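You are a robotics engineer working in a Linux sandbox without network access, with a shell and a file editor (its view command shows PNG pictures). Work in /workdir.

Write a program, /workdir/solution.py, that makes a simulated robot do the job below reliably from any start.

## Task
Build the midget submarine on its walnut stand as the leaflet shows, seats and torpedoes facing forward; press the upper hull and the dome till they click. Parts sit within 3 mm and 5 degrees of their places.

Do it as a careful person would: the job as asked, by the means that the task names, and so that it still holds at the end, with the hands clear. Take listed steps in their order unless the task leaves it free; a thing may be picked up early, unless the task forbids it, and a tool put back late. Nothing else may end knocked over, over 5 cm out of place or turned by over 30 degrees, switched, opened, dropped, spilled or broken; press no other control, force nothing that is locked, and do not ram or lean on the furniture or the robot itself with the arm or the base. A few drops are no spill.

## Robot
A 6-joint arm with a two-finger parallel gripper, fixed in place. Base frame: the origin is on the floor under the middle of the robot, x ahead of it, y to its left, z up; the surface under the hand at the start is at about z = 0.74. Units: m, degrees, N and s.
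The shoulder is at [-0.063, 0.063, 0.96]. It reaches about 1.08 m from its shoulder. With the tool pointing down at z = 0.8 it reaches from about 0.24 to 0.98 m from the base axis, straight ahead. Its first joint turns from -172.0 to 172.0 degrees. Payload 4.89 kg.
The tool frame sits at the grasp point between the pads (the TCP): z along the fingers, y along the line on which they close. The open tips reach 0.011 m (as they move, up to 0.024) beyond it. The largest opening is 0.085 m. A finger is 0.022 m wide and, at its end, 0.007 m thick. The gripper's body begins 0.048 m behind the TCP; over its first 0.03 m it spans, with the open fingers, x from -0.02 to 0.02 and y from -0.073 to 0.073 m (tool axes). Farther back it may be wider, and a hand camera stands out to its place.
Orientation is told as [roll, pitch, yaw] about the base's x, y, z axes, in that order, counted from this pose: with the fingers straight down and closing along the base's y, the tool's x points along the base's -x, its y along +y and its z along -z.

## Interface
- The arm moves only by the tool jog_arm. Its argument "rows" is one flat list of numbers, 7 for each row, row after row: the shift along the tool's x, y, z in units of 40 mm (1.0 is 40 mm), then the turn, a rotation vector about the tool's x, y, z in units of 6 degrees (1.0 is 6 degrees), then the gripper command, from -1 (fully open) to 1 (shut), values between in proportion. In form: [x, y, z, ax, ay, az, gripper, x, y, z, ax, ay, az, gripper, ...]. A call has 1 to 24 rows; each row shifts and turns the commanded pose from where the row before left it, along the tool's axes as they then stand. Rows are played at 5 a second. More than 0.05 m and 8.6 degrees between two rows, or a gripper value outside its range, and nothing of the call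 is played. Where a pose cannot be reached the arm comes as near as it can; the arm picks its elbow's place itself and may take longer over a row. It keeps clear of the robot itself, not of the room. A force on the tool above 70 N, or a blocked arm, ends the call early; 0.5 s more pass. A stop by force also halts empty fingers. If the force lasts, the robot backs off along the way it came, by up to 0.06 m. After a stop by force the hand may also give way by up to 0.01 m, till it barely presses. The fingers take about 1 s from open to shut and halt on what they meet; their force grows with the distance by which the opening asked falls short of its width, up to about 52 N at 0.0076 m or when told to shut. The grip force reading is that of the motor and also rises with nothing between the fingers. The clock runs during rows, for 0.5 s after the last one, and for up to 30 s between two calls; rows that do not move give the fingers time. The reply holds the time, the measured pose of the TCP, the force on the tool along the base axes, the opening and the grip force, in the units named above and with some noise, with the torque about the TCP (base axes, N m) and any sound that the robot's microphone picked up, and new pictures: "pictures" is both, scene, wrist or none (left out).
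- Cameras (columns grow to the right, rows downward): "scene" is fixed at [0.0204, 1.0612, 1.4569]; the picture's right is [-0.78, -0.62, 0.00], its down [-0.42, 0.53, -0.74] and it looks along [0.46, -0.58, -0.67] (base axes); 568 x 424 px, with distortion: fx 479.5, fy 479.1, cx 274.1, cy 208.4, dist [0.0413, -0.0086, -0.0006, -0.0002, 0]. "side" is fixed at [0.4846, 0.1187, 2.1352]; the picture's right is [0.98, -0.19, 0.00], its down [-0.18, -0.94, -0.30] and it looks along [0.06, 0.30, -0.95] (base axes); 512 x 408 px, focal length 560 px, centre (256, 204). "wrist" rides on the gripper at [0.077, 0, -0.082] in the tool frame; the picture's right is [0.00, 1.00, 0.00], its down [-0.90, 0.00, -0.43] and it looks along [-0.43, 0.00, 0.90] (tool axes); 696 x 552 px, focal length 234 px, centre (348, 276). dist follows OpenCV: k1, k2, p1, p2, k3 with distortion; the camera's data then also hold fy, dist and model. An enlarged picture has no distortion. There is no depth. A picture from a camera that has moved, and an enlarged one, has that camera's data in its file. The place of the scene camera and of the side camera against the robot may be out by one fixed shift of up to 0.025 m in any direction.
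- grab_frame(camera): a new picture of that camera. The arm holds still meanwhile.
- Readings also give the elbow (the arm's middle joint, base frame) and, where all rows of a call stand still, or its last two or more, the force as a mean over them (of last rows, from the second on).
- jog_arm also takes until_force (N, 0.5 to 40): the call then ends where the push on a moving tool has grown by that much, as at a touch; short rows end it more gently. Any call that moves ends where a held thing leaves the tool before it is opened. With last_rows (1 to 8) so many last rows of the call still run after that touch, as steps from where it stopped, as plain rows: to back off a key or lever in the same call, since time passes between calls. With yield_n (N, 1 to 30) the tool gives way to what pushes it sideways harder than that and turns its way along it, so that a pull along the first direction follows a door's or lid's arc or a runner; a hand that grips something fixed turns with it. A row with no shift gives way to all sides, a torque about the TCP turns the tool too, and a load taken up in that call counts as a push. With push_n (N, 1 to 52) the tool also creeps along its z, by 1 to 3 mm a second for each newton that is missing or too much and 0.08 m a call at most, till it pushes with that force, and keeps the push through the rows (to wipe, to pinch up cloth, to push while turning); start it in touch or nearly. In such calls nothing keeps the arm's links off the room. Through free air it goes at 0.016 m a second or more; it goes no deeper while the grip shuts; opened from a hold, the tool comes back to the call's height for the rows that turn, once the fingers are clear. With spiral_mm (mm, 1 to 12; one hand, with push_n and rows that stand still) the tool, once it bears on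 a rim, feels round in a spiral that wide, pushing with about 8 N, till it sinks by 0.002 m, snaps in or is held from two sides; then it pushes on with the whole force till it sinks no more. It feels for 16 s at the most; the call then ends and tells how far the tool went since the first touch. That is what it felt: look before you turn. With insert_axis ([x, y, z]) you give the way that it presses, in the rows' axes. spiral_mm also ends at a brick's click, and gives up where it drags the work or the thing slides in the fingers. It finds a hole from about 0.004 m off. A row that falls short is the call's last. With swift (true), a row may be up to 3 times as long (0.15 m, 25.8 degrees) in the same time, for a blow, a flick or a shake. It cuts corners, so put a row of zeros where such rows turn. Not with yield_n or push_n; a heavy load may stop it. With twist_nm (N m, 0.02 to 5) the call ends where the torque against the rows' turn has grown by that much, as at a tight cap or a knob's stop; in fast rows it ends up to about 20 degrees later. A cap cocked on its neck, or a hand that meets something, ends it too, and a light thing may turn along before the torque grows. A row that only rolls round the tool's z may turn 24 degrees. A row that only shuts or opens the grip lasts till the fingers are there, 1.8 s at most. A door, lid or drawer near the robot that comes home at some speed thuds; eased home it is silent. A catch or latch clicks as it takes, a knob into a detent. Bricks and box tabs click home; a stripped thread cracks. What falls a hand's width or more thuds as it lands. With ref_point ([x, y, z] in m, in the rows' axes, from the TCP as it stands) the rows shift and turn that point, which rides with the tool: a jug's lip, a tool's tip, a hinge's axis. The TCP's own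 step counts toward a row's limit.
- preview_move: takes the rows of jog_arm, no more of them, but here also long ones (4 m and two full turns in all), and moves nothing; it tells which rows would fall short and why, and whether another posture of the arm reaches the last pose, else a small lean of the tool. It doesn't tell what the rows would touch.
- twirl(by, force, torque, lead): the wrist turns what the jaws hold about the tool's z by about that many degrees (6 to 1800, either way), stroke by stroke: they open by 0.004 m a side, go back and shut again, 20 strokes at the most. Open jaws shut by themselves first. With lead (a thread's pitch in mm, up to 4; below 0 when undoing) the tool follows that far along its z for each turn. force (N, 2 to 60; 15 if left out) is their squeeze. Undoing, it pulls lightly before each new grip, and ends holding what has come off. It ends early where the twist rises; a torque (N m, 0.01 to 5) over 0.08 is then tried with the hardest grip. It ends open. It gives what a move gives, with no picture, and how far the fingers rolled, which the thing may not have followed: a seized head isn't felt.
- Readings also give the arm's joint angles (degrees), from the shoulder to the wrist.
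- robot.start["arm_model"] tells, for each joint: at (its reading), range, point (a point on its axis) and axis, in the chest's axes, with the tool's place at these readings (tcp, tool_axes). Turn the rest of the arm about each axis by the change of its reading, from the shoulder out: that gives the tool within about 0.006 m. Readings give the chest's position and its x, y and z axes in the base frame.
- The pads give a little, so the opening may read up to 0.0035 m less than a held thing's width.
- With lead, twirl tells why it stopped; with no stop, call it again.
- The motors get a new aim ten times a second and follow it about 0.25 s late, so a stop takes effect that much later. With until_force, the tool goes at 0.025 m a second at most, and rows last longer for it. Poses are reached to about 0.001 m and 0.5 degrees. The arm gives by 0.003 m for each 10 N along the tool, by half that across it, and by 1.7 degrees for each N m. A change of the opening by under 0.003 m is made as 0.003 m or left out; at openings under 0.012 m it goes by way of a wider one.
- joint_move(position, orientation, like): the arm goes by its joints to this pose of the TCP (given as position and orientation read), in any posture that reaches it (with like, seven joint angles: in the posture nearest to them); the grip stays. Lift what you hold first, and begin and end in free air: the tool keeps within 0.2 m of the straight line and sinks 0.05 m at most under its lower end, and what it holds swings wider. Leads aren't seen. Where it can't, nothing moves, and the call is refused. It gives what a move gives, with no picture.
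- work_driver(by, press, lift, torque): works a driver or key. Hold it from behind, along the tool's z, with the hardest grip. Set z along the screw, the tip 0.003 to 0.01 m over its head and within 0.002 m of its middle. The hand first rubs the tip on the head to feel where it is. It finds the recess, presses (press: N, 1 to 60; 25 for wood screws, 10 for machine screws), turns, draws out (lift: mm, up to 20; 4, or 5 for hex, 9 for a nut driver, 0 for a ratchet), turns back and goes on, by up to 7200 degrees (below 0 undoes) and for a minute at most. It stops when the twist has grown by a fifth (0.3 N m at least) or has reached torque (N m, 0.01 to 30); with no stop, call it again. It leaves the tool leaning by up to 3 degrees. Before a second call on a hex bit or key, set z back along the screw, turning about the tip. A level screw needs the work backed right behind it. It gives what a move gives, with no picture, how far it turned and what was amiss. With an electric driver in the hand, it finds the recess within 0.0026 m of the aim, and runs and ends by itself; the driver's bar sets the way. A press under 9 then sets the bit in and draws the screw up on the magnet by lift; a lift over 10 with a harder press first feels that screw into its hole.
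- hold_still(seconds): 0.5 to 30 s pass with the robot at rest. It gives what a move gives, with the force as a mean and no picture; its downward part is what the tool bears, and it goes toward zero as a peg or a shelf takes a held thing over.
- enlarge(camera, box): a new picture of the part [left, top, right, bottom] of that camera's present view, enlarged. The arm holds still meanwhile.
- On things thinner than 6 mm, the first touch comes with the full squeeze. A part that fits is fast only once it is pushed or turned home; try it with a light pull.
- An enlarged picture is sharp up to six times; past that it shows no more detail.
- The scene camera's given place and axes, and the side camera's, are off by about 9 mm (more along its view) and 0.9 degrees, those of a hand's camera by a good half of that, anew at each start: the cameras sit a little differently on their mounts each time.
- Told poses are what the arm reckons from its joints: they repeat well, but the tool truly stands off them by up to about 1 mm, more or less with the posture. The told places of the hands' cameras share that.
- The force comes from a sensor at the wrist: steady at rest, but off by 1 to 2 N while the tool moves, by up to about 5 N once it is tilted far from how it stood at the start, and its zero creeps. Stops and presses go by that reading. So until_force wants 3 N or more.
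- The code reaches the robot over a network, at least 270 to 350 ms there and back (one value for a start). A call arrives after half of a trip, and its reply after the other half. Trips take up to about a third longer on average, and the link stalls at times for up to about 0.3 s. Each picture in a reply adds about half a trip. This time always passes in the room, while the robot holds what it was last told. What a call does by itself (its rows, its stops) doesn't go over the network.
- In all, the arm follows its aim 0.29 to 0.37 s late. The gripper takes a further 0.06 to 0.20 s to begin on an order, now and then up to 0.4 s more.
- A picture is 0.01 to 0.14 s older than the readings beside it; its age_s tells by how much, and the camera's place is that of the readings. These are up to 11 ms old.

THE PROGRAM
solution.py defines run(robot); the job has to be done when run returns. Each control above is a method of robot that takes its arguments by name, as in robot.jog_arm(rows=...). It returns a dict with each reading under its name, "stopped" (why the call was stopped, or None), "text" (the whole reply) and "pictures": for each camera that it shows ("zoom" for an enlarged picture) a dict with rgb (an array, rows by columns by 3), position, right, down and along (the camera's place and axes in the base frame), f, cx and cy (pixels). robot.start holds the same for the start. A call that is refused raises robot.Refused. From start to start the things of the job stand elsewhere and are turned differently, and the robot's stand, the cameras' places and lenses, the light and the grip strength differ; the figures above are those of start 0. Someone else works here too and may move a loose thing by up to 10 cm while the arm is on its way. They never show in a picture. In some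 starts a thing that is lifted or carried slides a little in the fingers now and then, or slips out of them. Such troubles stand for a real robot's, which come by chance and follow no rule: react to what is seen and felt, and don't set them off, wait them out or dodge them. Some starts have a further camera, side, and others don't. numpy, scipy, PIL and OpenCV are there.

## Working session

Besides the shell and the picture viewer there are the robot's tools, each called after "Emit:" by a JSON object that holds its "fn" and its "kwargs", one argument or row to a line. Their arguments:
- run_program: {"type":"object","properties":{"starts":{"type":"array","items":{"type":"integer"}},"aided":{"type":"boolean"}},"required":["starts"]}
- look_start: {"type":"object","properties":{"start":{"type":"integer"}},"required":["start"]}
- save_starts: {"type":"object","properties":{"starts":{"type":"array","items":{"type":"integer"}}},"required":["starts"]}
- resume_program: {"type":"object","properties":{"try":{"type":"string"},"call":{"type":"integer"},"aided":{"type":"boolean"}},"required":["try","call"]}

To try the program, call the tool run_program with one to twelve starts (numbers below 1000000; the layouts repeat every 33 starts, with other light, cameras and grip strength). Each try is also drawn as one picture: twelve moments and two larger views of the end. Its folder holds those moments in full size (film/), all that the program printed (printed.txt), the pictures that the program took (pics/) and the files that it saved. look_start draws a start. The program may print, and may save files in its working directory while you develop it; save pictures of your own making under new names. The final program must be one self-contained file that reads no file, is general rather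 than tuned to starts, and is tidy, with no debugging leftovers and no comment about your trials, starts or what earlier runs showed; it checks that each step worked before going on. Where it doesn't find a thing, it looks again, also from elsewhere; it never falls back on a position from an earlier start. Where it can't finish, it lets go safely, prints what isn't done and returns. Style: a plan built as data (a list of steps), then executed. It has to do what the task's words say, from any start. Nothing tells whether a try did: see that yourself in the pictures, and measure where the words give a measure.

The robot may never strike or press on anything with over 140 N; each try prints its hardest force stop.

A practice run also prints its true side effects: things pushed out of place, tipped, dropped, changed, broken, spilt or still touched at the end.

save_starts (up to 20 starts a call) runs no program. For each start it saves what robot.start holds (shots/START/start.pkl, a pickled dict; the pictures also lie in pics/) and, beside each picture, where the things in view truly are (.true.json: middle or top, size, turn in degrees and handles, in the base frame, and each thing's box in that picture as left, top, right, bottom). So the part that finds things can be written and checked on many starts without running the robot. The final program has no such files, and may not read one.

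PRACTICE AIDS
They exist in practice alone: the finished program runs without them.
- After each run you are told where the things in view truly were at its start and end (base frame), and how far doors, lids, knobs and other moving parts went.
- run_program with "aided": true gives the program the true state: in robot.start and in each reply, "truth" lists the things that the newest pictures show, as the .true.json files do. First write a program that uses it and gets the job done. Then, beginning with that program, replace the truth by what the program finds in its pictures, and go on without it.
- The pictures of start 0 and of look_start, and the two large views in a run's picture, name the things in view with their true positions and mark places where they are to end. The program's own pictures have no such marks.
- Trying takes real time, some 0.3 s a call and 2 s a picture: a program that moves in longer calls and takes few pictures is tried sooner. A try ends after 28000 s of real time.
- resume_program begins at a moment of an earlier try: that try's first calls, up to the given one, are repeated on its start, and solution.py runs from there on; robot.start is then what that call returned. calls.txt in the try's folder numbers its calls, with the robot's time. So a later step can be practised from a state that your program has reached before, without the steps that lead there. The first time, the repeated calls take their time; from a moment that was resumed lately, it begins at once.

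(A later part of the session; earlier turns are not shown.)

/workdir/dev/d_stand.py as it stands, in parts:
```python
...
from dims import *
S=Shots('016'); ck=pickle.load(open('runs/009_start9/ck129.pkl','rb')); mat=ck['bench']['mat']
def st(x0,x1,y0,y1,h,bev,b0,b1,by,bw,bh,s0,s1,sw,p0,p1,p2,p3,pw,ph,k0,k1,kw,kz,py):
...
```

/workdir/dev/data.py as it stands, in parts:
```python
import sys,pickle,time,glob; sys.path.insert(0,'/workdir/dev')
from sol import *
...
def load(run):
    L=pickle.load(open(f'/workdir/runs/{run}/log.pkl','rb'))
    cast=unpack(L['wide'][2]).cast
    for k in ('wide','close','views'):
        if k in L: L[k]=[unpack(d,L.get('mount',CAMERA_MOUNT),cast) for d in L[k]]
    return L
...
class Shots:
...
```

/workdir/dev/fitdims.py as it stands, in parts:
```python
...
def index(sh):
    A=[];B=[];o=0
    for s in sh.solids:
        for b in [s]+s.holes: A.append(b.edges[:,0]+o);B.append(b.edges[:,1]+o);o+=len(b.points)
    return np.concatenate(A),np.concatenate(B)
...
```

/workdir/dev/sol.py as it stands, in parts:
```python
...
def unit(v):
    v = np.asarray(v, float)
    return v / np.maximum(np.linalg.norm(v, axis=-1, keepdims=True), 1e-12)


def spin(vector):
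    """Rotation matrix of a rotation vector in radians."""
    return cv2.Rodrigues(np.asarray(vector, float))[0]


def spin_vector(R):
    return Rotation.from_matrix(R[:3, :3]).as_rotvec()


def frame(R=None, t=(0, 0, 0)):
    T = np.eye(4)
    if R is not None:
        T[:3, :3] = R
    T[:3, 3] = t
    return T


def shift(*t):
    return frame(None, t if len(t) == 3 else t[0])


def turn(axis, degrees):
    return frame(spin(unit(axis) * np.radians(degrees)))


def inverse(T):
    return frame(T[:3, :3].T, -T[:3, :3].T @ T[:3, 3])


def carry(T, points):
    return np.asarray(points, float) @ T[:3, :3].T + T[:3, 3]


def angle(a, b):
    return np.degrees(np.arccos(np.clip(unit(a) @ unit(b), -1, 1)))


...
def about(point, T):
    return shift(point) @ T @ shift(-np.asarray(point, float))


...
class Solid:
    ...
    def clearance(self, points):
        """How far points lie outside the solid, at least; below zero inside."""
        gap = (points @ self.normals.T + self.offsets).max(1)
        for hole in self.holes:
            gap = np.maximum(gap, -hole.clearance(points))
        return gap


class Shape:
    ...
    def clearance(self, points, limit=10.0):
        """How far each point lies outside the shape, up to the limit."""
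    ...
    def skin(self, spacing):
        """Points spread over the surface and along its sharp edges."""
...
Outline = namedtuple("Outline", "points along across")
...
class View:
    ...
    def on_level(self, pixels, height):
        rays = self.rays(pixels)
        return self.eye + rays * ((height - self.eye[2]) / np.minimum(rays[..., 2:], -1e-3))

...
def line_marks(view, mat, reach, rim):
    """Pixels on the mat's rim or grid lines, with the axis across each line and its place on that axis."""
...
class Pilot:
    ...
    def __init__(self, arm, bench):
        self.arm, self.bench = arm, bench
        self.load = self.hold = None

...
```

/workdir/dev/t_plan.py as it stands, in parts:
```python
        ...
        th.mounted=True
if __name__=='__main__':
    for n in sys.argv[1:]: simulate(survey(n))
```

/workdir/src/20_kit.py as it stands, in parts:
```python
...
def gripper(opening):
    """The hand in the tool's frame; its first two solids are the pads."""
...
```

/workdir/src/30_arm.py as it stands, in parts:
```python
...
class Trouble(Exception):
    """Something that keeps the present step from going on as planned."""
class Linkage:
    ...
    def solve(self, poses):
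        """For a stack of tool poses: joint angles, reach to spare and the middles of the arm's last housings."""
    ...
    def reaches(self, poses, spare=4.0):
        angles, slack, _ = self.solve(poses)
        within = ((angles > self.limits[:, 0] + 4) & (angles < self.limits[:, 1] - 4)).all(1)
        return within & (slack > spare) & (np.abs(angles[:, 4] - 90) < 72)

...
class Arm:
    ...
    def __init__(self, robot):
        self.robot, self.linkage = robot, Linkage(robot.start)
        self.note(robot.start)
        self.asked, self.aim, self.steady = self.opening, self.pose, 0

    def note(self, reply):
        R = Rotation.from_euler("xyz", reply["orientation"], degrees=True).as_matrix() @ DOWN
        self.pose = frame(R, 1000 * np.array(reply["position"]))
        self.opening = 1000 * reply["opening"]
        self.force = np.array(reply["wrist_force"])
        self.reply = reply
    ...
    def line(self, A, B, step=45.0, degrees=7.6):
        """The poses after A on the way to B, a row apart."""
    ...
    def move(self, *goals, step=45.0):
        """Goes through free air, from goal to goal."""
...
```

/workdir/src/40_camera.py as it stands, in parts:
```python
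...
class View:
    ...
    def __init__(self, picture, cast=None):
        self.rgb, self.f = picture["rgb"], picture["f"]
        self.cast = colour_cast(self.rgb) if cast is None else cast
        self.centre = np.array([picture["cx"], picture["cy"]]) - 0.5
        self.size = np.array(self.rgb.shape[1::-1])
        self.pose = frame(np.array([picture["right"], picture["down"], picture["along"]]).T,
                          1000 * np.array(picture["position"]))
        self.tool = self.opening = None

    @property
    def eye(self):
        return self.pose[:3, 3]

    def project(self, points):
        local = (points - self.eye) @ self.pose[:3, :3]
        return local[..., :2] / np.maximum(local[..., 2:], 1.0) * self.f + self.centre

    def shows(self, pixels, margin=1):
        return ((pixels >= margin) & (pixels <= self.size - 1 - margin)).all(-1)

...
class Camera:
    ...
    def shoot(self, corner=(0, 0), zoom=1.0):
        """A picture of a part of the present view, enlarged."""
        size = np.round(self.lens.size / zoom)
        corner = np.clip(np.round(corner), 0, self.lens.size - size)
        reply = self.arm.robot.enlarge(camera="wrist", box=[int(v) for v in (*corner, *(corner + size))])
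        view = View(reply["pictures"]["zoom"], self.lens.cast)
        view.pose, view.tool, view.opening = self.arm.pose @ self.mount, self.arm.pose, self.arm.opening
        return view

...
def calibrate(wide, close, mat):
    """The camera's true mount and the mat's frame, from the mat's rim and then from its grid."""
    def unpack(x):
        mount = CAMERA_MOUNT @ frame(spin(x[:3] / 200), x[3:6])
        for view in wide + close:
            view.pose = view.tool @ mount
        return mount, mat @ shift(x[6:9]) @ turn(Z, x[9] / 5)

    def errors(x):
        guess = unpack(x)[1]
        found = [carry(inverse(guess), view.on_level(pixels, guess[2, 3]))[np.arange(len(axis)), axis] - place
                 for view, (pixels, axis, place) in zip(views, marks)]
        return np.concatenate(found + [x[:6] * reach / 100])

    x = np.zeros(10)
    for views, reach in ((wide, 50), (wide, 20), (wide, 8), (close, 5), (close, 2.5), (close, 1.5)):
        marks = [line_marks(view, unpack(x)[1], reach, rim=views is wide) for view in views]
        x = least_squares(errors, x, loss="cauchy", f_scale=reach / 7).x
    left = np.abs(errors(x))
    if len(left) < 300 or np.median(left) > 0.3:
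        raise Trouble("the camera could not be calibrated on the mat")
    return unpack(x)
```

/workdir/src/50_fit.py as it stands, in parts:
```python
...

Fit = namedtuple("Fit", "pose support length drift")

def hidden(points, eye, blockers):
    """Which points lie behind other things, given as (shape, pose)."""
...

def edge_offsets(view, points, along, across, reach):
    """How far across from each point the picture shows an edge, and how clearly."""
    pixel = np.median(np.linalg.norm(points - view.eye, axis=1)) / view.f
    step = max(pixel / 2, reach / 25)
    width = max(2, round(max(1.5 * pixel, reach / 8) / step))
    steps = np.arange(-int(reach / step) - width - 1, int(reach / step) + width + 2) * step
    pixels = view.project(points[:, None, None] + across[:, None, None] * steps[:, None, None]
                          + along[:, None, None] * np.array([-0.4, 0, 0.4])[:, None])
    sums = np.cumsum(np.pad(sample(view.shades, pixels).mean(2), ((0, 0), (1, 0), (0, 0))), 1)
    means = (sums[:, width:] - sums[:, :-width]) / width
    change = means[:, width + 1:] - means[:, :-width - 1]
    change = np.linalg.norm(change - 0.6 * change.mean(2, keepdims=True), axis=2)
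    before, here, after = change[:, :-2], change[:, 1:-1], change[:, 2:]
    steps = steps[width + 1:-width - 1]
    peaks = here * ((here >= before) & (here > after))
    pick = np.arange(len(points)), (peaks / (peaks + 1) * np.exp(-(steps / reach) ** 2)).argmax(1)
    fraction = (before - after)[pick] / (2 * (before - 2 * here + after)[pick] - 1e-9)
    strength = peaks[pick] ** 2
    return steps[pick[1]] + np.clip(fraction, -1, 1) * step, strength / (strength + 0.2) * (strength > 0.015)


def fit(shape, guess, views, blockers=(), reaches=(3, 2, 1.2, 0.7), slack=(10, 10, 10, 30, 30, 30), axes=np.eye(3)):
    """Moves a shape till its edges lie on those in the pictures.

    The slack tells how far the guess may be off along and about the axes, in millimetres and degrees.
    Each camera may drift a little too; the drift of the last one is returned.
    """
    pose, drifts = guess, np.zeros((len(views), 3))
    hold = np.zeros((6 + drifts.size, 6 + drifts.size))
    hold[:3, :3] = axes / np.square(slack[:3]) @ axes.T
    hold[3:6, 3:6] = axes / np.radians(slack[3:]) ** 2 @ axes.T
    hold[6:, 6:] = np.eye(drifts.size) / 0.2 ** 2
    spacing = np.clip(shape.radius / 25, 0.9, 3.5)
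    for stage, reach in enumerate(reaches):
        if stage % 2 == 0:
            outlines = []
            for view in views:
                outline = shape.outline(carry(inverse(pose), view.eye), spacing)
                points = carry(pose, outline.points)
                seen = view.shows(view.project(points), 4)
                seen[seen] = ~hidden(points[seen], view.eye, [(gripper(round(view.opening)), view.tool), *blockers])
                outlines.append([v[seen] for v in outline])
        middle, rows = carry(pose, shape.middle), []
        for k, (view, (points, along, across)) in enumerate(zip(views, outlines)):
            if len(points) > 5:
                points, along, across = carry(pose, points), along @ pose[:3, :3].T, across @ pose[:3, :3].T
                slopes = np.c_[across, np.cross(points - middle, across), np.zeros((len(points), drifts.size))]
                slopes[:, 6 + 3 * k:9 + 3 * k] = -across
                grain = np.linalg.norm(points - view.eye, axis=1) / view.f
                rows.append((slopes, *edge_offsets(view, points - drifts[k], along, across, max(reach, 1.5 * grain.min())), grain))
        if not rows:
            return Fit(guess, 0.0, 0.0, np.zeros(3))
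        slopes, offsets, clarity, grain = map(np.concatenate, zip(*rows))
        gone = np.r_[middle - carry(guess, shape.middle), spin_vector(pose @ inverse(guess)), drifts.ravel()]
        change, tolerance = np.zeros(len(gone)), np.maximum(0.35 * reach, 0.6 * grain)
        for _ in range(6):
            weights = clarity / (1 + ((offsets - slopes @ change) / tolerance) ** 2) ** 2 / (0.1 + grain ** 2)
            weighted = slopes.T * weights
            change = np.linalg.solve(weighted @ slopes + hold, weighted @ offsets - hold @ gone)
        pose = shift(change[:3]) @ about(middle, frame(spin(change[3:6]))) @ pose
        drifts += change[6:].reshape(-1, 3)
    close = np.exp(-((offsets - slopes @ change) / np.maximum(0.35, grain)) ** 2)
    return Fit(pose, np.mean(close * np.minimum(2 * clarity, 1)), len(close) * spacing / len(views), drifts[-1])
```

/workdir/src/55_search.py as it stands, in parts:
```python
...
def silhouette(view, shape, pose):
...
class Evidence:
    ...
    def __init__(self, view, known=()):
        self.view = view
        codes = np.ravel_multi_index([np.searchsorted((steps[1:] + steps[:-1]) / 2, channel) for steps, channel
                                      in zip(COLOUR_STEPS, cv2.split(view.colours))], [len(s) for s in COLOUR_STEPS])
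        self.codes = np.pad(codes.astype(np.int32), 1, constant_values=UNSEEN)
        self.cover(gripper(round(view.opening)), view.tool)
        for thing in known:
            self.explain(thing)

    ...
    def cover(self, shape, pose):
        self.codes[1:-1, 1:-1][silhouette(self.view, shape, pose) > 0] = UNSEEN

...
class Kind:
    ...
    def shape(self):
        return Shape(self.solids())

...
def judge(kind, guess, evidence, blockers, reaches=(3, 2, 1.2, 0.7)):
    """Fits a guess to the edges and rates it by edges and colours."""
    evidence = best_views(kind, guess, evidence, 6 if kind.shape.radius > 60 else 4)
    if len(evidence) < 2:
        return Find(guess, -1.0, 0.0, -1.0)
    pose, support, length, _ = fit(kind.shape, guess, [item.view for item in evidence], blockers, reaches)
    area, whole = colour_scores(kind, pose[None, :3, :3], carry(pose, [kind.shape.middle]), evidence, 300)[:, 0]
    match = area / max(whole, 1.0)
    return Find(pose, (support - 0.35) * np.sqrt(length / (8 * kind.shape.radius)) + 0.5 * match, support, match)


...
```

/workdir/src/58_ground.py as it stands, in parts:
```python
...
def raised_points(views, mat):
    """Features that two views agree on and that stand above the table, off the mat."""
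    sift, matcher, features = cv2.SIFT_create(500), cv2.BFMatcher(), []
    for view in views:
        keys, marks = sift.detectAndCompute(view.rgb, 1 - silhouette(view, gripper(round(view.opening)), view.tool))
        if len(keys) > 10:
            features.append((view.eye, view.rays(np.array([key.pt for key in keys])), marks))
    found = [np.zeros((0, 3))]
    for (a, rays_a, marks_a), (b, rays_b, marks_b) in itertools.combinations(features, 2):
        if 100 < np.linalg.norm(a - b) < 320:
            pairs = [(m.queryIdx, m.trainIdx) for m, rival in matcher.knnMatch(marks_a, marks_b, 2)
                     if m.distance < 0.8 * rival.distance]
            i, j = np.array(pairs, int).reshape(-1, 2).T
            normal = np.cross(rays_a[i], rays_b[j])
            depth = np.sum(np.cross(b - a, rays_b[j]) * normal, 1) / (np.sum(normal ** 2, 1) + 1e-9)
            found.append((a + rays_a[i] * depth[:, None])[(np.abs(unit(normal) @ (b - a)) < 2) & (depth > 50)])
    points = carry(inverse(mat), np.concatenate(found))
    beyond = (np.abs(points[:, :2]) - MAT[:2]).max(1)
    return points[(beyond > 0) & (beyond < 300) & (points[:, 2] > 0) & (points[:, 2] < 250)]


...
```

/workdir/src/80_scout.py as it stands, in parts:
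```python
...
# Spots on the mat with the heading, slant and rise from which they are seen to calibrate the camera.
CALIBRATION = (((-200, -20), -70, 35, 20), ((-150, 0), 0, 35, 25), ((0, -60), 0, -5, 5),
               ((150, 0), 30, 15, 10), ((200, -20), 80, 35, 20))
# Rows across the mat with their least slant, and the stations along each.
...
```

View /tmp/a.png

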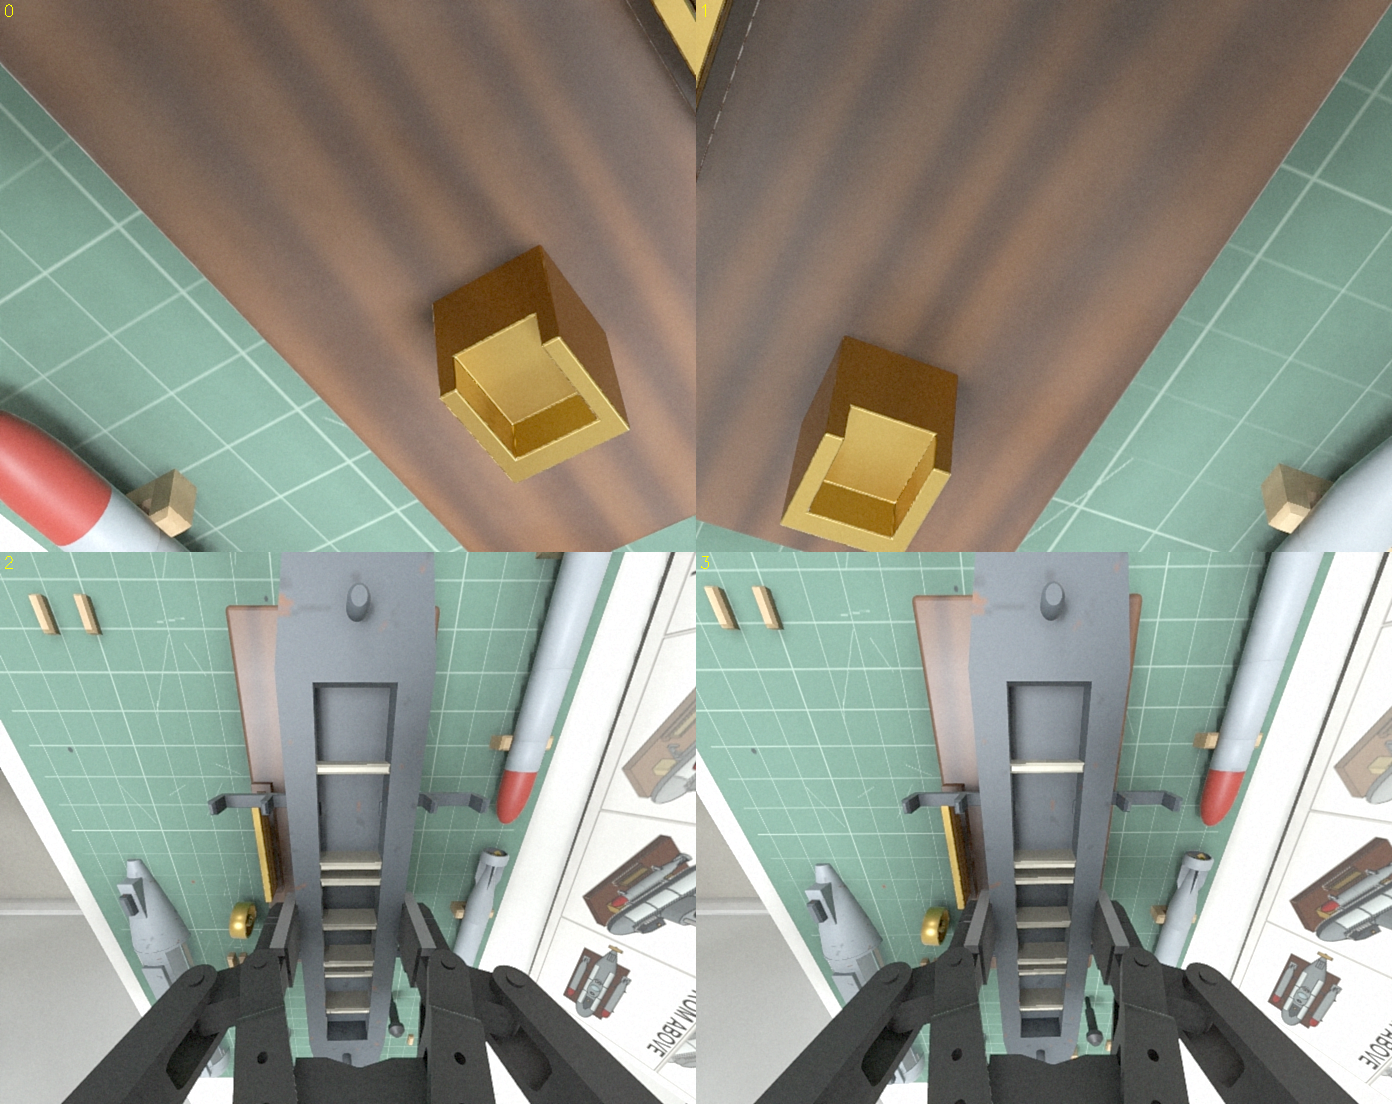

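```bash
cd /workdir; cat > dev/t_loc.py <<'E'
import sys; sys.path.insert(0,'/workdir/dev')
from data import *
ck=pickle.load(open('runs/009_start9/ck129.pkl','rb')); mat=ck['bench']['mat']
def loc(v,dof=6):
    P0=v.pose.copy(); x=np.zeros(6)
    def put(x): v.pose=shift(x[:3])@about(v.tool[:3,3],frame(spin(x[3:]/200)))@P0
    def err(x):
        put(x); return np.r_[carry(inverse(mat),v.on_level(px,mat[2,3]))[np.arange(len(ax)),ax]-pl,x[:3]*.02,x[3:]*(.02 if dof==6 else 50)]
    for reach in (2.5,1.2):
        put(x); px,ax,pl=line_marks(v,mat,reach,False); x=least_squares(err,x,loss='cauchy',f_scale=.15).x
    e=err(x); v.pose=P0
    return x,len(ax),np.median(np.abs(e))
if __name__=='__main__':
  for run in ('016','017'):
    S=Shots(run)
    for n in sorted(S.meta):
        if S.meta[n]['f']/234<2.3:
            v=S[n]; t=time.time(); x,k,m=loc(v); x3,_,m3=loc(v,3); R=v.tool[:3,:3]
            print(n,'z%.1f'%(v.f/234),'hd %4d tilt %2d'%(np.degrees(np.arctan2(-R[1,0],-R[0,0])),angle(R[:,2],-Z)),'n',k,'6dof',x[:3],'deg',np.degrees(x[3:]/200),'%.2f'%m,'| 3dof',x3[:3],'%.2f'%m3,'tool',x3[:3]@R)
  print(time.time()-t)
E
python dev/t_loc.py
```

```text
134 z1.5 hd   45 tilt 30 n 105 6dof [-0.2  -0.34  0.26] deg [ 0.04 -0.09 -0.1 ] 0.09 | 3dof [-0.01 -0.32  0.24] 0.10 tool [ 0.09 -0.22 -0.32]
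140 z1.2 hd   99 tilt 19 n 148 6dof [-0.68  0.74 -0.04] deg [ 0.01 -0.13 -0.07] 0.08 | 3dof [-0.32  0.81 -0.01] 0.09 tool [-0.8   0.18  0.3 ]
141 z1.9 hd   99 tilt 19 n 63 6dof [-0.72  0.74 -0.06] deg [ 0.01 -0.16 -0.08] 0.02 | 3dof [-0.35  0.67  0.18] 0.07 tool [-0.74  0.23  0.07]
146 z1.2 hd  159 tilt 14 n 158 6dof [-1.32  1.03 -0.04] deg [ 0.12 -0.01 -0.09] 0.10 | 3dof [-1.22  1.39  0.03] 0.10 tool [-1.57 -0.88  0.38]
153 z1.3 hd -115 tilt  4 n 274 6dof [-2.06  0.05 -0.08] deg [-0.03  0.08  0.05] 0.10 | 3dof [-2.09 -0.02 -0.06] 0.08 tool [-0.89 -1.88  0.14]
159 z1.2 hd  -69 tilt 14 n 160 6dof [-1.42 -0.78  0.17] deg [-0.09 -0.02 -0.12] 0.09 | 3dof [-1.52 -0.94  0.19] 0.19 tool [-0.4  -1.75 -0.08]
165 z1.2 hd  -10 tilt 24 n 147 6dof [-0.66 -0.92 -0.2 ] deg [-0.09 -0.14  0.43] 0.05 | 3dof [ 0.33 -0.45  0.65] 0.49 tool [-0.64 -0.39 -0.42]
171 z2.1 hd   44 tilt 10 n 91 6dof [-0.54 -0.24 -0.33] deg [ 0.06 -0.22  0.  ] 0.08 | 3dof [-0.07 -0.08 -0.27] 0.08 tool [ 0.06 -0.01  0.28]
175 z1.9 hd   60 tilt 12 n 188 6dof [-0.51  0.03 -0.1 ] deg [-0.03 -0.13 -0.11] 0.09 | 3dof [-0.07 -0.06 -0.1 ] 0.11 tool [0.11 0.03 0.08]
178 z1.7 hd -179 tilt 12 n 223 6dof [-1.51  0.92 -0.24] deg [-0.03  0.07 -0.06] 0.07 | 3dof [-1.68  0.81 -0.13] 0.10 tool [-1.61 -0.81  0.5 ]
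180 z2.0 hd -160 tilt 12 n 161 6dof [-1.17  0.58 -0.05] deg [ 0.09  0.26 -0.08] 0.08 | 3dof [-2.    0.82 -0.27] 0.09 tool [-1.51 -1.45  0.61]
182 z2.2 hd   80 tilt 12 n 185 6dof [-0.16  0.44  0.04] deg [ 0.04 -0.02  0.  ] 0.10 | 3dof [-0.15  0.52  0.19] 0.09 tool [-0.51  0.23 -0.08]
184 z1.1 hd  134 tilt  0 n 153 6dof [-0.53  1.14  0.16] deg [ 0.13 -0.   -0.05] 0.08 | 3dof [-0.45  1.28  0.41] 0.13 tool [-1.23 -0.58 -0.41]
188 z1.0 hd  135 tilt  0 n 115 6dof [-0.66  0.99  0.08] deg [ 0.09  0.07 -0.04] 0.09 | 3dof [-0.72  1.06  0.19] 0.12 tool [-1.26 -0.24 -0.19]
190 z1.0 hd  135 tilt  0 n 159 6dof [-0.8   0.73  0.28] deg [ 0.15 -0.01 -0.05] 0.09 | 3dof [-0.82  1.09  0.08] 0.12 tool [-1.35 -0.2  -0.08]
191 z1.0 hd  135 tilt  0 n 160 6dof [-0.71  0.67  0.22] deg [ 0.12 -0.02 -0.04] 0.11 | 3dof [-1.01  1.23  0.01] 0.13 tool [-1.59 -0.16 -0.02]
223 z1.0 hd  130 tilt  1 n 181 6dof [-0.61  0.85 -0.02] deg [0.08 0.03 0.02] 0.10 | 3dof [-0.63  0.97 -0.01] 0.10 tool [-1.14 -0.16 -0.01]
229 z1.3 hd   44 tilt 64 n 50 6dof [-0.66 -0.22  0.31] deg [-0.02 -0.2  -0.09] 0.08 | 3dof [ 0.13 -0.09  0.1 ] 0.12 tool [-0.11 -0.16 -0.02]
233 z1.5 hd   99 tilt 54 n 109 6dof [-0.63  0.76  0.44] deg [ 0.06 -0.05  0.  ] 0.05 | 3dof [-0.52  0.87  0.54] 0.09 tool [-0.99  0.36  0.45]
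237 z1.5 hd   -9 tilt 54 n 77 6dof [-0.8  -1.01  0.28] deg [-0.08 -0.12 -0.04] 0.03 | 3dof [-0.75 -1.08  0.71] 0.05 tool [-0.26 -1.19 -0.87]
132 z1.9 hd   19 tilt 12 n 113 6dof [-0.19 -0.48  0.14] deg [-0.05 -0.11 -0.11] 0.02 | 3dof [-0.01 -0.64  0.26] 0.13 tool [ 0.16 -0.6  -0.3 ]
135 z1.5 hd  -99 tilt 12 n 154 6dof [-2.01 -0.3  -0.11] deg [-0.08  0.01  0.1 ] 0.08 | 3dof [-1.91 -0.44  0.01] 0.12 tool [-0.75 -1.8   0.15]
182 z1.6 hd   99 tilt 12 n 218 6dof [-0.76  0.32  0.12] deg [ 0.15 -0.11 -0.1 ] 0.09 | 3dof [-0.41  0.83  0.1 ] 0.12 tool [-0.89  0.26  0.09]
185 z1.6 hd  -19 tilt 12 n 192 6dof [-0.83 -0.94  0.05] deg [-0.04 -0.09 -0.  ] 0.09 | 3dof [-0.63 -1.01  0.06] 0.09 tool [ 0.23 -1.17 -0.11]
187 z1.7 hd  -19 tilt 12 n 226 6dof [-1.22 -0.61  0.17] deg [-0.17 -0.03 -0.04] 0.08 | 3dof [-1.06 -1.14 -0.02] 0.09 tool [ 0.6  -1.43 -0.12]
189 z2.0 hd   99 tilt 12 n 209 6dof [-0.53  0.5  -0.35] deg [ 0.04 -0.03 -0.05] 0.09 | 3dof [-0.42  0.52 -0.11] 0.10 tool [-0.54  0.33  0.23]
191 z1.2 hd  -45 tilt  0 n 181 6dof [-1.28 -0.96  0.11] deg [-0.03  0.01  0.09] 0.10 | 3dof [-1.33 -0.98  0.05] 0.16 tool [ 0.25 -1.63 -0.06]
196 z1.1 hd  -45 tilt  0 n 139 6dof [-1.35 -0.71  0.03] deg [-0.06  0.01 -0.01] 0.09 | 3dof [-1.34 -0.82 -0.11] 0.09 tool [ 0.37 -1.53  0.09]
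198 z1.1 hd  -44 tilt  0 n 184 6dof [-1.35 -0.97 -0.11] deg [-0.11 -0.05 -0.05] 0.09 | 3dof [-1.31 -1.12 -0.17] 0.10 tool [ 0.13 -1.72  0.16]
199 z1.1 hd  -44 tilt  0 n 187 6dof [-1.23 -0.94 -0.09] deg [-0.11 -0.02 -0.04] 0.09 | 3dof [-1.27 -1.1  -0.1 ] 0.10 tool [ 0.13 -1.68  0.09]
238 z1.1 hd  -45 tilt  0 n 184 6dof [-1.15 -0.95 -0.15] deg [-0.1   0.01 -0.04] 0.09 | 3dof [-1.23 -1.11 -0.12] 0.10 tool [ 0.08 -1.66  0.11]
242 z1.6 hd  -40 tilt 12 n 273 6dof [-1.08 -1.34 -0.11] deg [-0.07  0.1  -0.04] 0.10 | 3dof [-1.32 -1.57 -0.03] 0.10 tool [ 0.   -2.05  0.03]
244 z2.2 hd   80 tilt 12 n 146 6dof [-1.03  0.25 -0.1 ] deg [ 0.06 -0.13 -0.12] 0.04 | 3dof [-0.38  0.45  0.02] 0.13 tool [-0.37  0.45  0.06]
247 z1.5 hd   79 tilt 12 n 110 6dof [-0.53  0.08 -0.27] deg [ 0.04 -0.12 -0.03] 0.04 | 3dof [-0.22  0.18 -0.18] 0.10 tool [-0.1   0.24  0.21]
250 z1.4 hd -160 tilt 12 n 197 6dof [-1.63  0.61 -0.21] deg [-0.04  0.11 -0.03] 0.09 | 3dof [-1.9   0.56 -0.02] 0.12 tool [-1.55 -1.18  0.36]
305 z1.5 hd -100 tilt 12 n 243 6dof [-1.93 -0.42 -0.16] deg [-0.14  0.09  0.01] 0.10 | 3dof [-2.1  -0.74  0.12] 0.10 tool [-1.09 -1.94  0.12]
308 z1.4 hd   19 tilt 12 n 139 6dof [-0.49 -0.55 -0.01] deg [-0.02 -0.16 -0.13] 0.09 | 3dof [-0.21 -0.6  -0.32] 0.15 tool [ 0.47 -0.49  0.23]
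358 z1.5 hd  140 tilt 12 n 204 6dof [-1.35  1.12  0.18] deg [ 0.01 -0.01  0.02] 0.09 | 3dof [-1.28  1.1   0.21] 0.09 tool [-1.69 -0.02  0.16]
361 z1.4 hd   19 tilt 12 n 117 6dof [-0.82 -0.5  -0.08] deg [-0.04 -0.17  0.01] 0.08 | 3dof [-0.22 -0.76  0.  ] 0.19 tool [ 0.45 -0.64 -0.1 ]
0.44912123680114746
```

```bash
cd /workdir; cat > dev/t_loc2.py <<'E'
import sys; sys.path.insert(0,'/workdir/dev')
from t_loc import *
import t_loc
V=[]
for run in ('016','017'):
    S=Shots(run); V+=[S[n] for n in sorted(S.meta) if S.meta[n]['f']/234<2.3 and n not in(165,188,190,191,196,198,238)]
m0=ck['mount']; mat0=mat
def unpack(x):
    m=m0@frame(spin(x[:3]/200),x[3:6])
    for v in V: v.pose=v.tool@m
    return m,mat0@shift(x[6:9])@turn(Z,x[9]/5)
def err(x):
    g=unpack(x)[1]; return np.concatenate([carry(inverse(g),v.on_level(px,g[2,3]))[np.arange(len(ax)),ax]-pl for v,(px,ax,pl) in zip(V,marks)])
x=np.zeros(10)
for reach in (2.5,1.5):
    marks=[line_marks(v,unpack(x)[1],reach,False) for v in V]; x=least_squares(err,x,loss='cauchy',f_scale=.3).x
print(x,np.median(np.abs(err(x)))); m,t_loc.mat=unpack(x); print('mount in tool',m[:3,3]-m0[:3,3], rel(m0,m)); pickle.dump((m,t_loc.mat),open('dev/cal9.pkl','wb'))
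for v in V:
    x3,k,m3=loc(v,3); R=v.tool[:3,:3]; print(v.n,'hd %4d tilt %2d'%(np.degrees(np.arctan2(-R[1,0],-R[0,0])),angle(R[:,2],-Z)),v.tool[:3,3].round(),x3[:3],'%.2f'%m3)
E
python dev/t_loc2.py
```

```text
[-0.14 -0.18 -0.07 -0.68  0.19  0.5   0.74  0.81 -0.22  0.01] 0.19761622637301812
mount in tool [-0.39 -0.69  0.36] t[-0.68  0.19  0.5 ] r[-0.04 -0.05 -0.02]
134 hd   45 tilt 30 [590. 512. 854.] [-0.   -0.07  0.07] 0.10
140 hd   99 tilt 19 [602. 517. 857.] [-0.03  0.08 -0.1 ] 0.10
141 hd   99 tilt 19 [602. 517. 857.] [-0.03  0.04 -0.01] 0.02
146 hd  159 tilt 14 [601. 518. 856.] [ 0.1   0.38 -0.04] 0.11
153 hd -115 tilt  4 [601. 503. 855.] [-0.11  0.16 -0.03] 0.10
159 hd  -69 tilt 14 [610. 519. 856.] [ 0.25 -0.    0.06] 0.17
171 hd   44 tilt 10 [629. 550. 848.] [ 0.08  0.25 -0.11] 0.09
175 hd   60 tilt 12 [616. 536. 894.] [-0.13 -0.07 -0.13] 0.10
178 hd -179 tilt 12 [621. 531. 894.] [-0.   -0.08 -0.21] 0.09
180 hd -160 tilt 12 [434. 579. 910.] [ 0.02  0.23 -0.19] 0.09
182 hd   80 tilt 12 [363. 506. 910.] [-0.02  0.18 -0.05] 0.07
184 hd  134 tilt  0 [391. 549. 823.] [0.35 0.36 0.42] 0.10
223 hd  130 tilt  1 [619. 525. 830.] [0.14 0.03 0.17] 0.09
229 hd   44 tilt 64 [554. 461. 916.] [ 0.14  0.03 -0.35] 0.12
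233 hd   99 tilt 54 [636. 453. 931.] [-0.06 -0.05  0.12] 0.10
237 hd   -9 tilt 54 [552. 544. 930.] [-0.01 -0.03  0.24] 0.05
132 hd   19 tilt 12 [580. 503. 839.] [0.28 0.03 0.15] 0.12
135 hd  -99 tilt 12 [588. 499. 841.] [ 0.19  0.06 -0.  ] 0.11
182 hd   99 tilt 12 [617. 533. 894.] [-0.13  0.09  0.11] 0.10
185 hd  -19 tilt 12 [621. 540. 894.] [ 0.24  0.11 -0.02] 0.09
187 hd  -19 tilt 12 [324. 587. 909.] [-0.28 -0.06  0.15] 0.12
189 hd   99 tilt 12 [383. 505. 910.] [-0.1  -0.1  -0.45] 0.09
199 hd  -44 tilt  0 [628. 527. 849.] [ 0.1  -0.05 -0.07] 0.09
242 hd  -40 tilt 12 [573. 580. 955.] [-0.02 -0.36 -0.11] 0.10
244 hd   80 tilt 12 [602. 483. 956.] [-0.42  0.08 -0.1 ] 0.12
247 hd   79 tilt 12 [567. 584. 888.] [-0.13 -0.2  -0.26] 0.09
250 hd -160 tilt 12 [573. 582. 886.] [ 0.12 -0.06 -0.  ] 0.11
305 hd -100 tilt 12 [598. 564. 883.] [ 0.01 -0.28 -0.02] 0.10
308 hd   19 tilt 12 [591. 566. 883.] [-0.03  0.07 -0.34] 0.10
358 hd  140 tilt 12 [666. 489. 889.] [-0.3   0.01  0.21] 0.10
361 hd   19 tilt 12 [663. 497. 889.] [-0.06 -0.01 -0.03] 0.11
```

```bash
cd /workdir; python - <<'E'
import re
def sub(fn,a,b,n=1):
    s=open(fn).read(); assert a in s,(fn,a); open(fn,'w').write(s.replace(a,b) if n==0 else s.replace(a,b,n))
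# ---- arm carries the load
sub('src/30_arm.py','''        self.asked, self.aim, self.steady = self.opening, self.pose, 0
''','''        self.asked, self.aim, self.steady = self.opening, self.pose, 0
        self.load = self.hold = None

    @property
    def load_pose(self):
        return self.pose @ inverse(self.hold)
''')
# ---- views know what screens them
sub('src/40_camera.py','        self.tool = self.opening = None\n','        self.tool, self.screens = None, []\n')
sub('src/40_camera.py','''        view.pose, view.tool, view.opening = self.arm.pose @ self.mount, self.arm.pose, self.arm.opening
''','''        view.pose, view.tool = self.arm.pose @ self.mount, self.arm.pose
        view.screens = [(gripper(round(self.arm.opening)), self.arm.pose)]
        if self.arm.load:
            view.screens.append((self.arm.load.kind.shape, self.arm.load_pose))
''')
sub('src/40_camera.py','(close, 5), (close, 2.5), (close, 1.5)):','(close, 5), (close, 2.5), (wide + close, 1.5)):')
sub('src/55_search.py','''        self.cover(gripper(round(view.opening)), view.tool)
''','''        for screen in view.screens:
            self.cover(*screen)
''')
sub('src/58_ground.py','silhouette(view, gripper(round(view.opening)), view.tool)','silhouette(view, *view.screens[0])')
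sub('src/55_search.py','pose, support, length, _ = fit(','pose, support, length = fit(')
s=open('src/50_fit.py').read()
s=s[:s.index('def fit(')].replace('"pose support length drift"','"pose support length"')+'''def fit(shape, guess, views, blockers=(), reaches=(3, 2, 1.2, 0.7), slack=(10, 10, 10, 30, 30, 30), axes=np.eye(3)):
    """Moves a shape till its edges lie on those in the pictures.

    The slack tells how far the guess may be off along and about the axes, in millimetres and degrees.
    Each camera may drift along its line of sight, and a little across it where there are several.
    """
    pose, drifts = guess, np.zeros((len(views), 3))
    hold = np.eye(6 + drifts.size)
    hold[:3, :3] = axes / np.square(slack[:3]) @ axes.T
    hold[3:6, 3:6] = axes / np.radians(slack[3:]) ** 2 @ axes.T
    firm = 25 if len(views) > 1 else 1e4
    spacing = np.clip(shape.radius / 25, 0.9, 3.5)
    for stage, reach in enumerate(reaches):
        if stage % 2 == 0:
            outlines = [seen_outline(shape, pose, view, blockers, spacing) for view in views]
        middle, rows = carry(pose, shape.middle), []
        for k, (view, (points, along, across)) in enumerate(zip(views, outlines)):
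            if len(points) > 5:
                points, along, across = carry(pose, points), along @ pose[:3, :3].T, across @ pose[:3, :3].T
                own, sight = slice(6 + 3 * k, 9 + 3 * k), unit(points.mean(0) - view.eye)
                hold[own, own] = firm * np.eye(3) + (1 - firm) * np.outer(sight, sight)
                slopes = np.c_[across, np.cross(points - middle, across), np.zeros((len(points), drifts.size))]
                slopes[:, own] = -across
                grain = np.linalg.norm(points - view.eye, axis=1) / view.f
                found = edge_offsets(view, points - drifts[k], along, across, max(reach, 1.5 * grain.min()))
                rows.append((slopes, *found, grain))
        if not rows:
            return Fit(guess, 0.0, 0.0)
        slopes, offsets, clarity, grain = map(np.concatenate, zip(*rows))
        gone = np.r_[middle - carry(guess, shape.middle), spin_vector(pose @ inverse(guess)), drifts.ravel()]
        change, tolerance = np.zeros(len(gone)), np.maximum(0.35 * reach, 0.6 * grain)
        for _ in range(6):
            weights = clarity / (1 + ((offsets - slopes @ change) / tolerance) ** 2) ** 2 / (0.1 + grain ** 2)
            weighted = slopes.T * weights
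            change = np.linalg.solve(weighted @ slopes + hold, weighted @ offsets - hold @ gone)
        pose = shift(change[:3]) @ about(middle, frame(spin(change[3:6]))) @ pose
        drifts += change[6:].reshape(-1, 3)
    close = np.exp(-((offsets - slopes @ change) / np.maximum(0.35, grain)) ** 2)
    return Fit(pose, np.mean(close * np.minimum(2 * clarity, 1)), len(close) * spacing / len(views))
'''
s=s.replace('def edge_offsets(','''def seen_outline(shape, pose, view, blockers, spacing):
    outline = shape.outline(carry(inverse(pose), view.eye), spacing)
    points = carry(pose, outline.points)
    seen = view.shows(view.project(points), 4)
    seen[seen] = ~hidden(points[seen], view.eye, [*view.screens, *blockers])
    return Outline(*(column[seen] for column in outline))


def edge_offsets(''')
open('src/50_fit.py','w').write(s)
sub('src/80_scout.py','''CALIBRATION = (((-200, -20), -70, 35, 20), ((-150, 0), 0, 35, 25), ((0, -60), 0, -5, 5),
               ((150, 0), 30, 15, 10), ((200, -20), 80, 35, 20))''','''CALIBRATION = (((-200, -20), -70, 35, 20), ((0, -30), -145, 30, 20), ((0, 0), -95, 35, 15), ((-150, 0), 0, 35, 25),
               ((0, -60), 0, -5, 5), ((0, 0), 40, 20, 10), ((200, -20), 80, 35, 20), ((0, -30), 140, 30, 20))''')
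E
sed -i 's/^        self.load = self.hold = None$/&/' src/75_pilot.py
cat > src/75_pilot.py <<'E'


# ---------------------------------------------------------------- moving about the bench

AIR = 22.0
LEAST_CRUISE = 70.0


@lru_cache(maxsize=None)
def hand_skin(opening):
    return gripper(opening).skin(14.0)


class Pilot:
    """Finds ways through the air for the hand and for the load that it holds."""

    def __init__(self, arm, bench):
        self.arm, self.bench = arm, bench

    def points(self, poses):
        arm = self.arm
        points = hand_skin(round(max(arm.opening, arm.asked) / 2) * 2)
        if arm.load:
            points = np.r_[points, carry(inverse(arm.hold), arm.load.kind.coarse_skin)]
        return points @ poses[:, :3, :3].transpose(0, 2, 1) + poses[:, None, :3, 3]

    def gaps(self, poses, limit=AIR):
        """For each pose of the tool, the least room round the hand, the load and the arm."""
        housings = self.arm.linkage.solve(poses)[2]
        return np.minimum(self.bench.clearance(self.points(poses), limit).min(1),
                          self.bench.clearance(housings, limit + 52).min(1) - 52)

    def raised(self, pose, level):
        """The pose lifted till nothing hangs below a level, and drawn in till the arm reaches it."""
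        pose = shift(0, 0, max(level - self.points(pose[None])[..., 2].min(), 0)) @ pose
        inward = -unit(pose[:3, 3] * (1, 1, 0))
        options = np.array([shift(inward * distance) @ pose for distance in range(0, 400, 10)])
        return options[self.arm.linkage.reaches(options, 2).argmax()]

    def passable(self, A, B, room):
        poses = np.array([A] + self.arm.line(A, B, 15))
        return self.arm.linkage.reaches(poses[1:], 0.5).all() and self.gaps(poses).min() >= room

    def travel(self, goal):
        """Goes up, across and down again, no higher than need be."""
        start = self.arm.pose
        room = np.minimum(self.gaps(np.array([start, goal])) - 2.5, 8)
        for height in np.arange(LEAST_CRUISE, 420, 25):
            up, over = (self.raised(pose, self.bench.mat[2, 3] + height) for pose in (start, goal))
            if self.passable(up, over, AIR - 1) and self.passable(start, up, room[0]) and self.passable(over, goal, room[1]):
                return self.arm.move(up, over, goal)
        raise Trouble("there is no clear way there")
E
./build.sh; cat dev/t_plan.py; grep -n "sound" -r runs/01*/printed.txt | head -3; python - <<'E'
import pickle
s=pickle.load(open('/workdir/runs/017_start9/start.pkl','rb')); print([k for k in s]); print(s['text'][-600:])
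E
```

```text
import sys; sys.path.insert(0,'/workdir/dev')
from data import *
class R: start=pickle.load(open('/workdir/shots/17/start.pkl','rb'))
LK=Linkage(R.start)
def survey(name):
    L=loadcal(name); mat=L['mat']; B=Bench(mat); V=L['views']+L['close']; ev=[Evidence(v) for v in V]
    lf=find_leaflet(V,mat); B.add_fixture(lf,mat)
    for e in ev: e.cover(lf,mat)
    for kind in INVENTORY:
        f=search(kind,ev,mat,B.blockers()); th=Thing(kind,kind.nearest_twin(f.pose,mat)); B.things.append(th)
        print(kind.name,'%.2f %.2f %.2f tilt %d'%(f.worth,f.support,f.match,angle(th.pose[:3,2],Z)),end='; ')
        for e in ev: e.explain(th)
    for r in find_rests(ev,mat): B.add_fixture(r,np.eye(4)); print(carry(inverse(mat),r.middle).round(),end='')
    print()
    return B
def simulate(B):
    for st in PLAN:
        th=next(t for t in B.things if t.kind is st.kind and not t.mounted); car=next(t for t in B.things if t.kind is st.carrier)
        goal=car.pose@shift(st.place); goals=[g for tw in st.kind.twins for g in variants(st.kind,goal@tw)]
        for n in range(4):
            t=time.time()
            try: c=plan_carry(B,LK,th,goals,car.pose[:3,:3]@st.way,lambda:[carry(B.mat,(-180,-110,0)),carry(B.mat,(-280,-110,0))])
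            except Trouble as e: print(st.label,'FAIL',e); th.pose=goal; break
            a,b=c.source@c.hold,c.goal@c.hold
            print('%-18s cost %.1f final %d w %.1f open %d/%d tilt %d -> %d tip %s axis %s %.1fs'%(st.label,c.cost,c.final,c.width,c.opening,c.release,angle(a[:3,2],-Z),angle(b[:3,2],-Z),carry(c.hold,(0,0,tip_depth(c.width))),c.hold[:3,1].round(),time.time()-t))
            th.pose=c.goal
            if c.final: break
        th.mounted=True
if __name__=='__main__':
    for n in sys.argv[1:]: simulate(survey(n))
['stopped', 'text', 'time_s', 'position', 'orientation', 'wrist_force', 'moment', 'opening', 'finger_force', 'joint angles', 'elbow', 'chest position', 'chest axes', 'pictures', 'arm_model']
time_s: 0.0
position: [0.0752, 0.4921, 1.0025]
orientation: [0.0, 0.0, 0.0]
wrist_force: [-0.2, 0.2, 0.1]
moment: [-0.02, -0.02, 0.0]
opening: 0.0851
finger_force: 0.1
joint angles: [72.4, 1.1, 0.0, 110.0, 111.0, 90.0, 72.5]
elbow: [0.0561, 0.01, 1.3849]
chest position: [0.0001, -0.0, 0.9598]
chest axes: [[1.0, 0.0, 0.0], [0.0, 1.0, 0.0], [0.0, 0.0, 1.0]]
```

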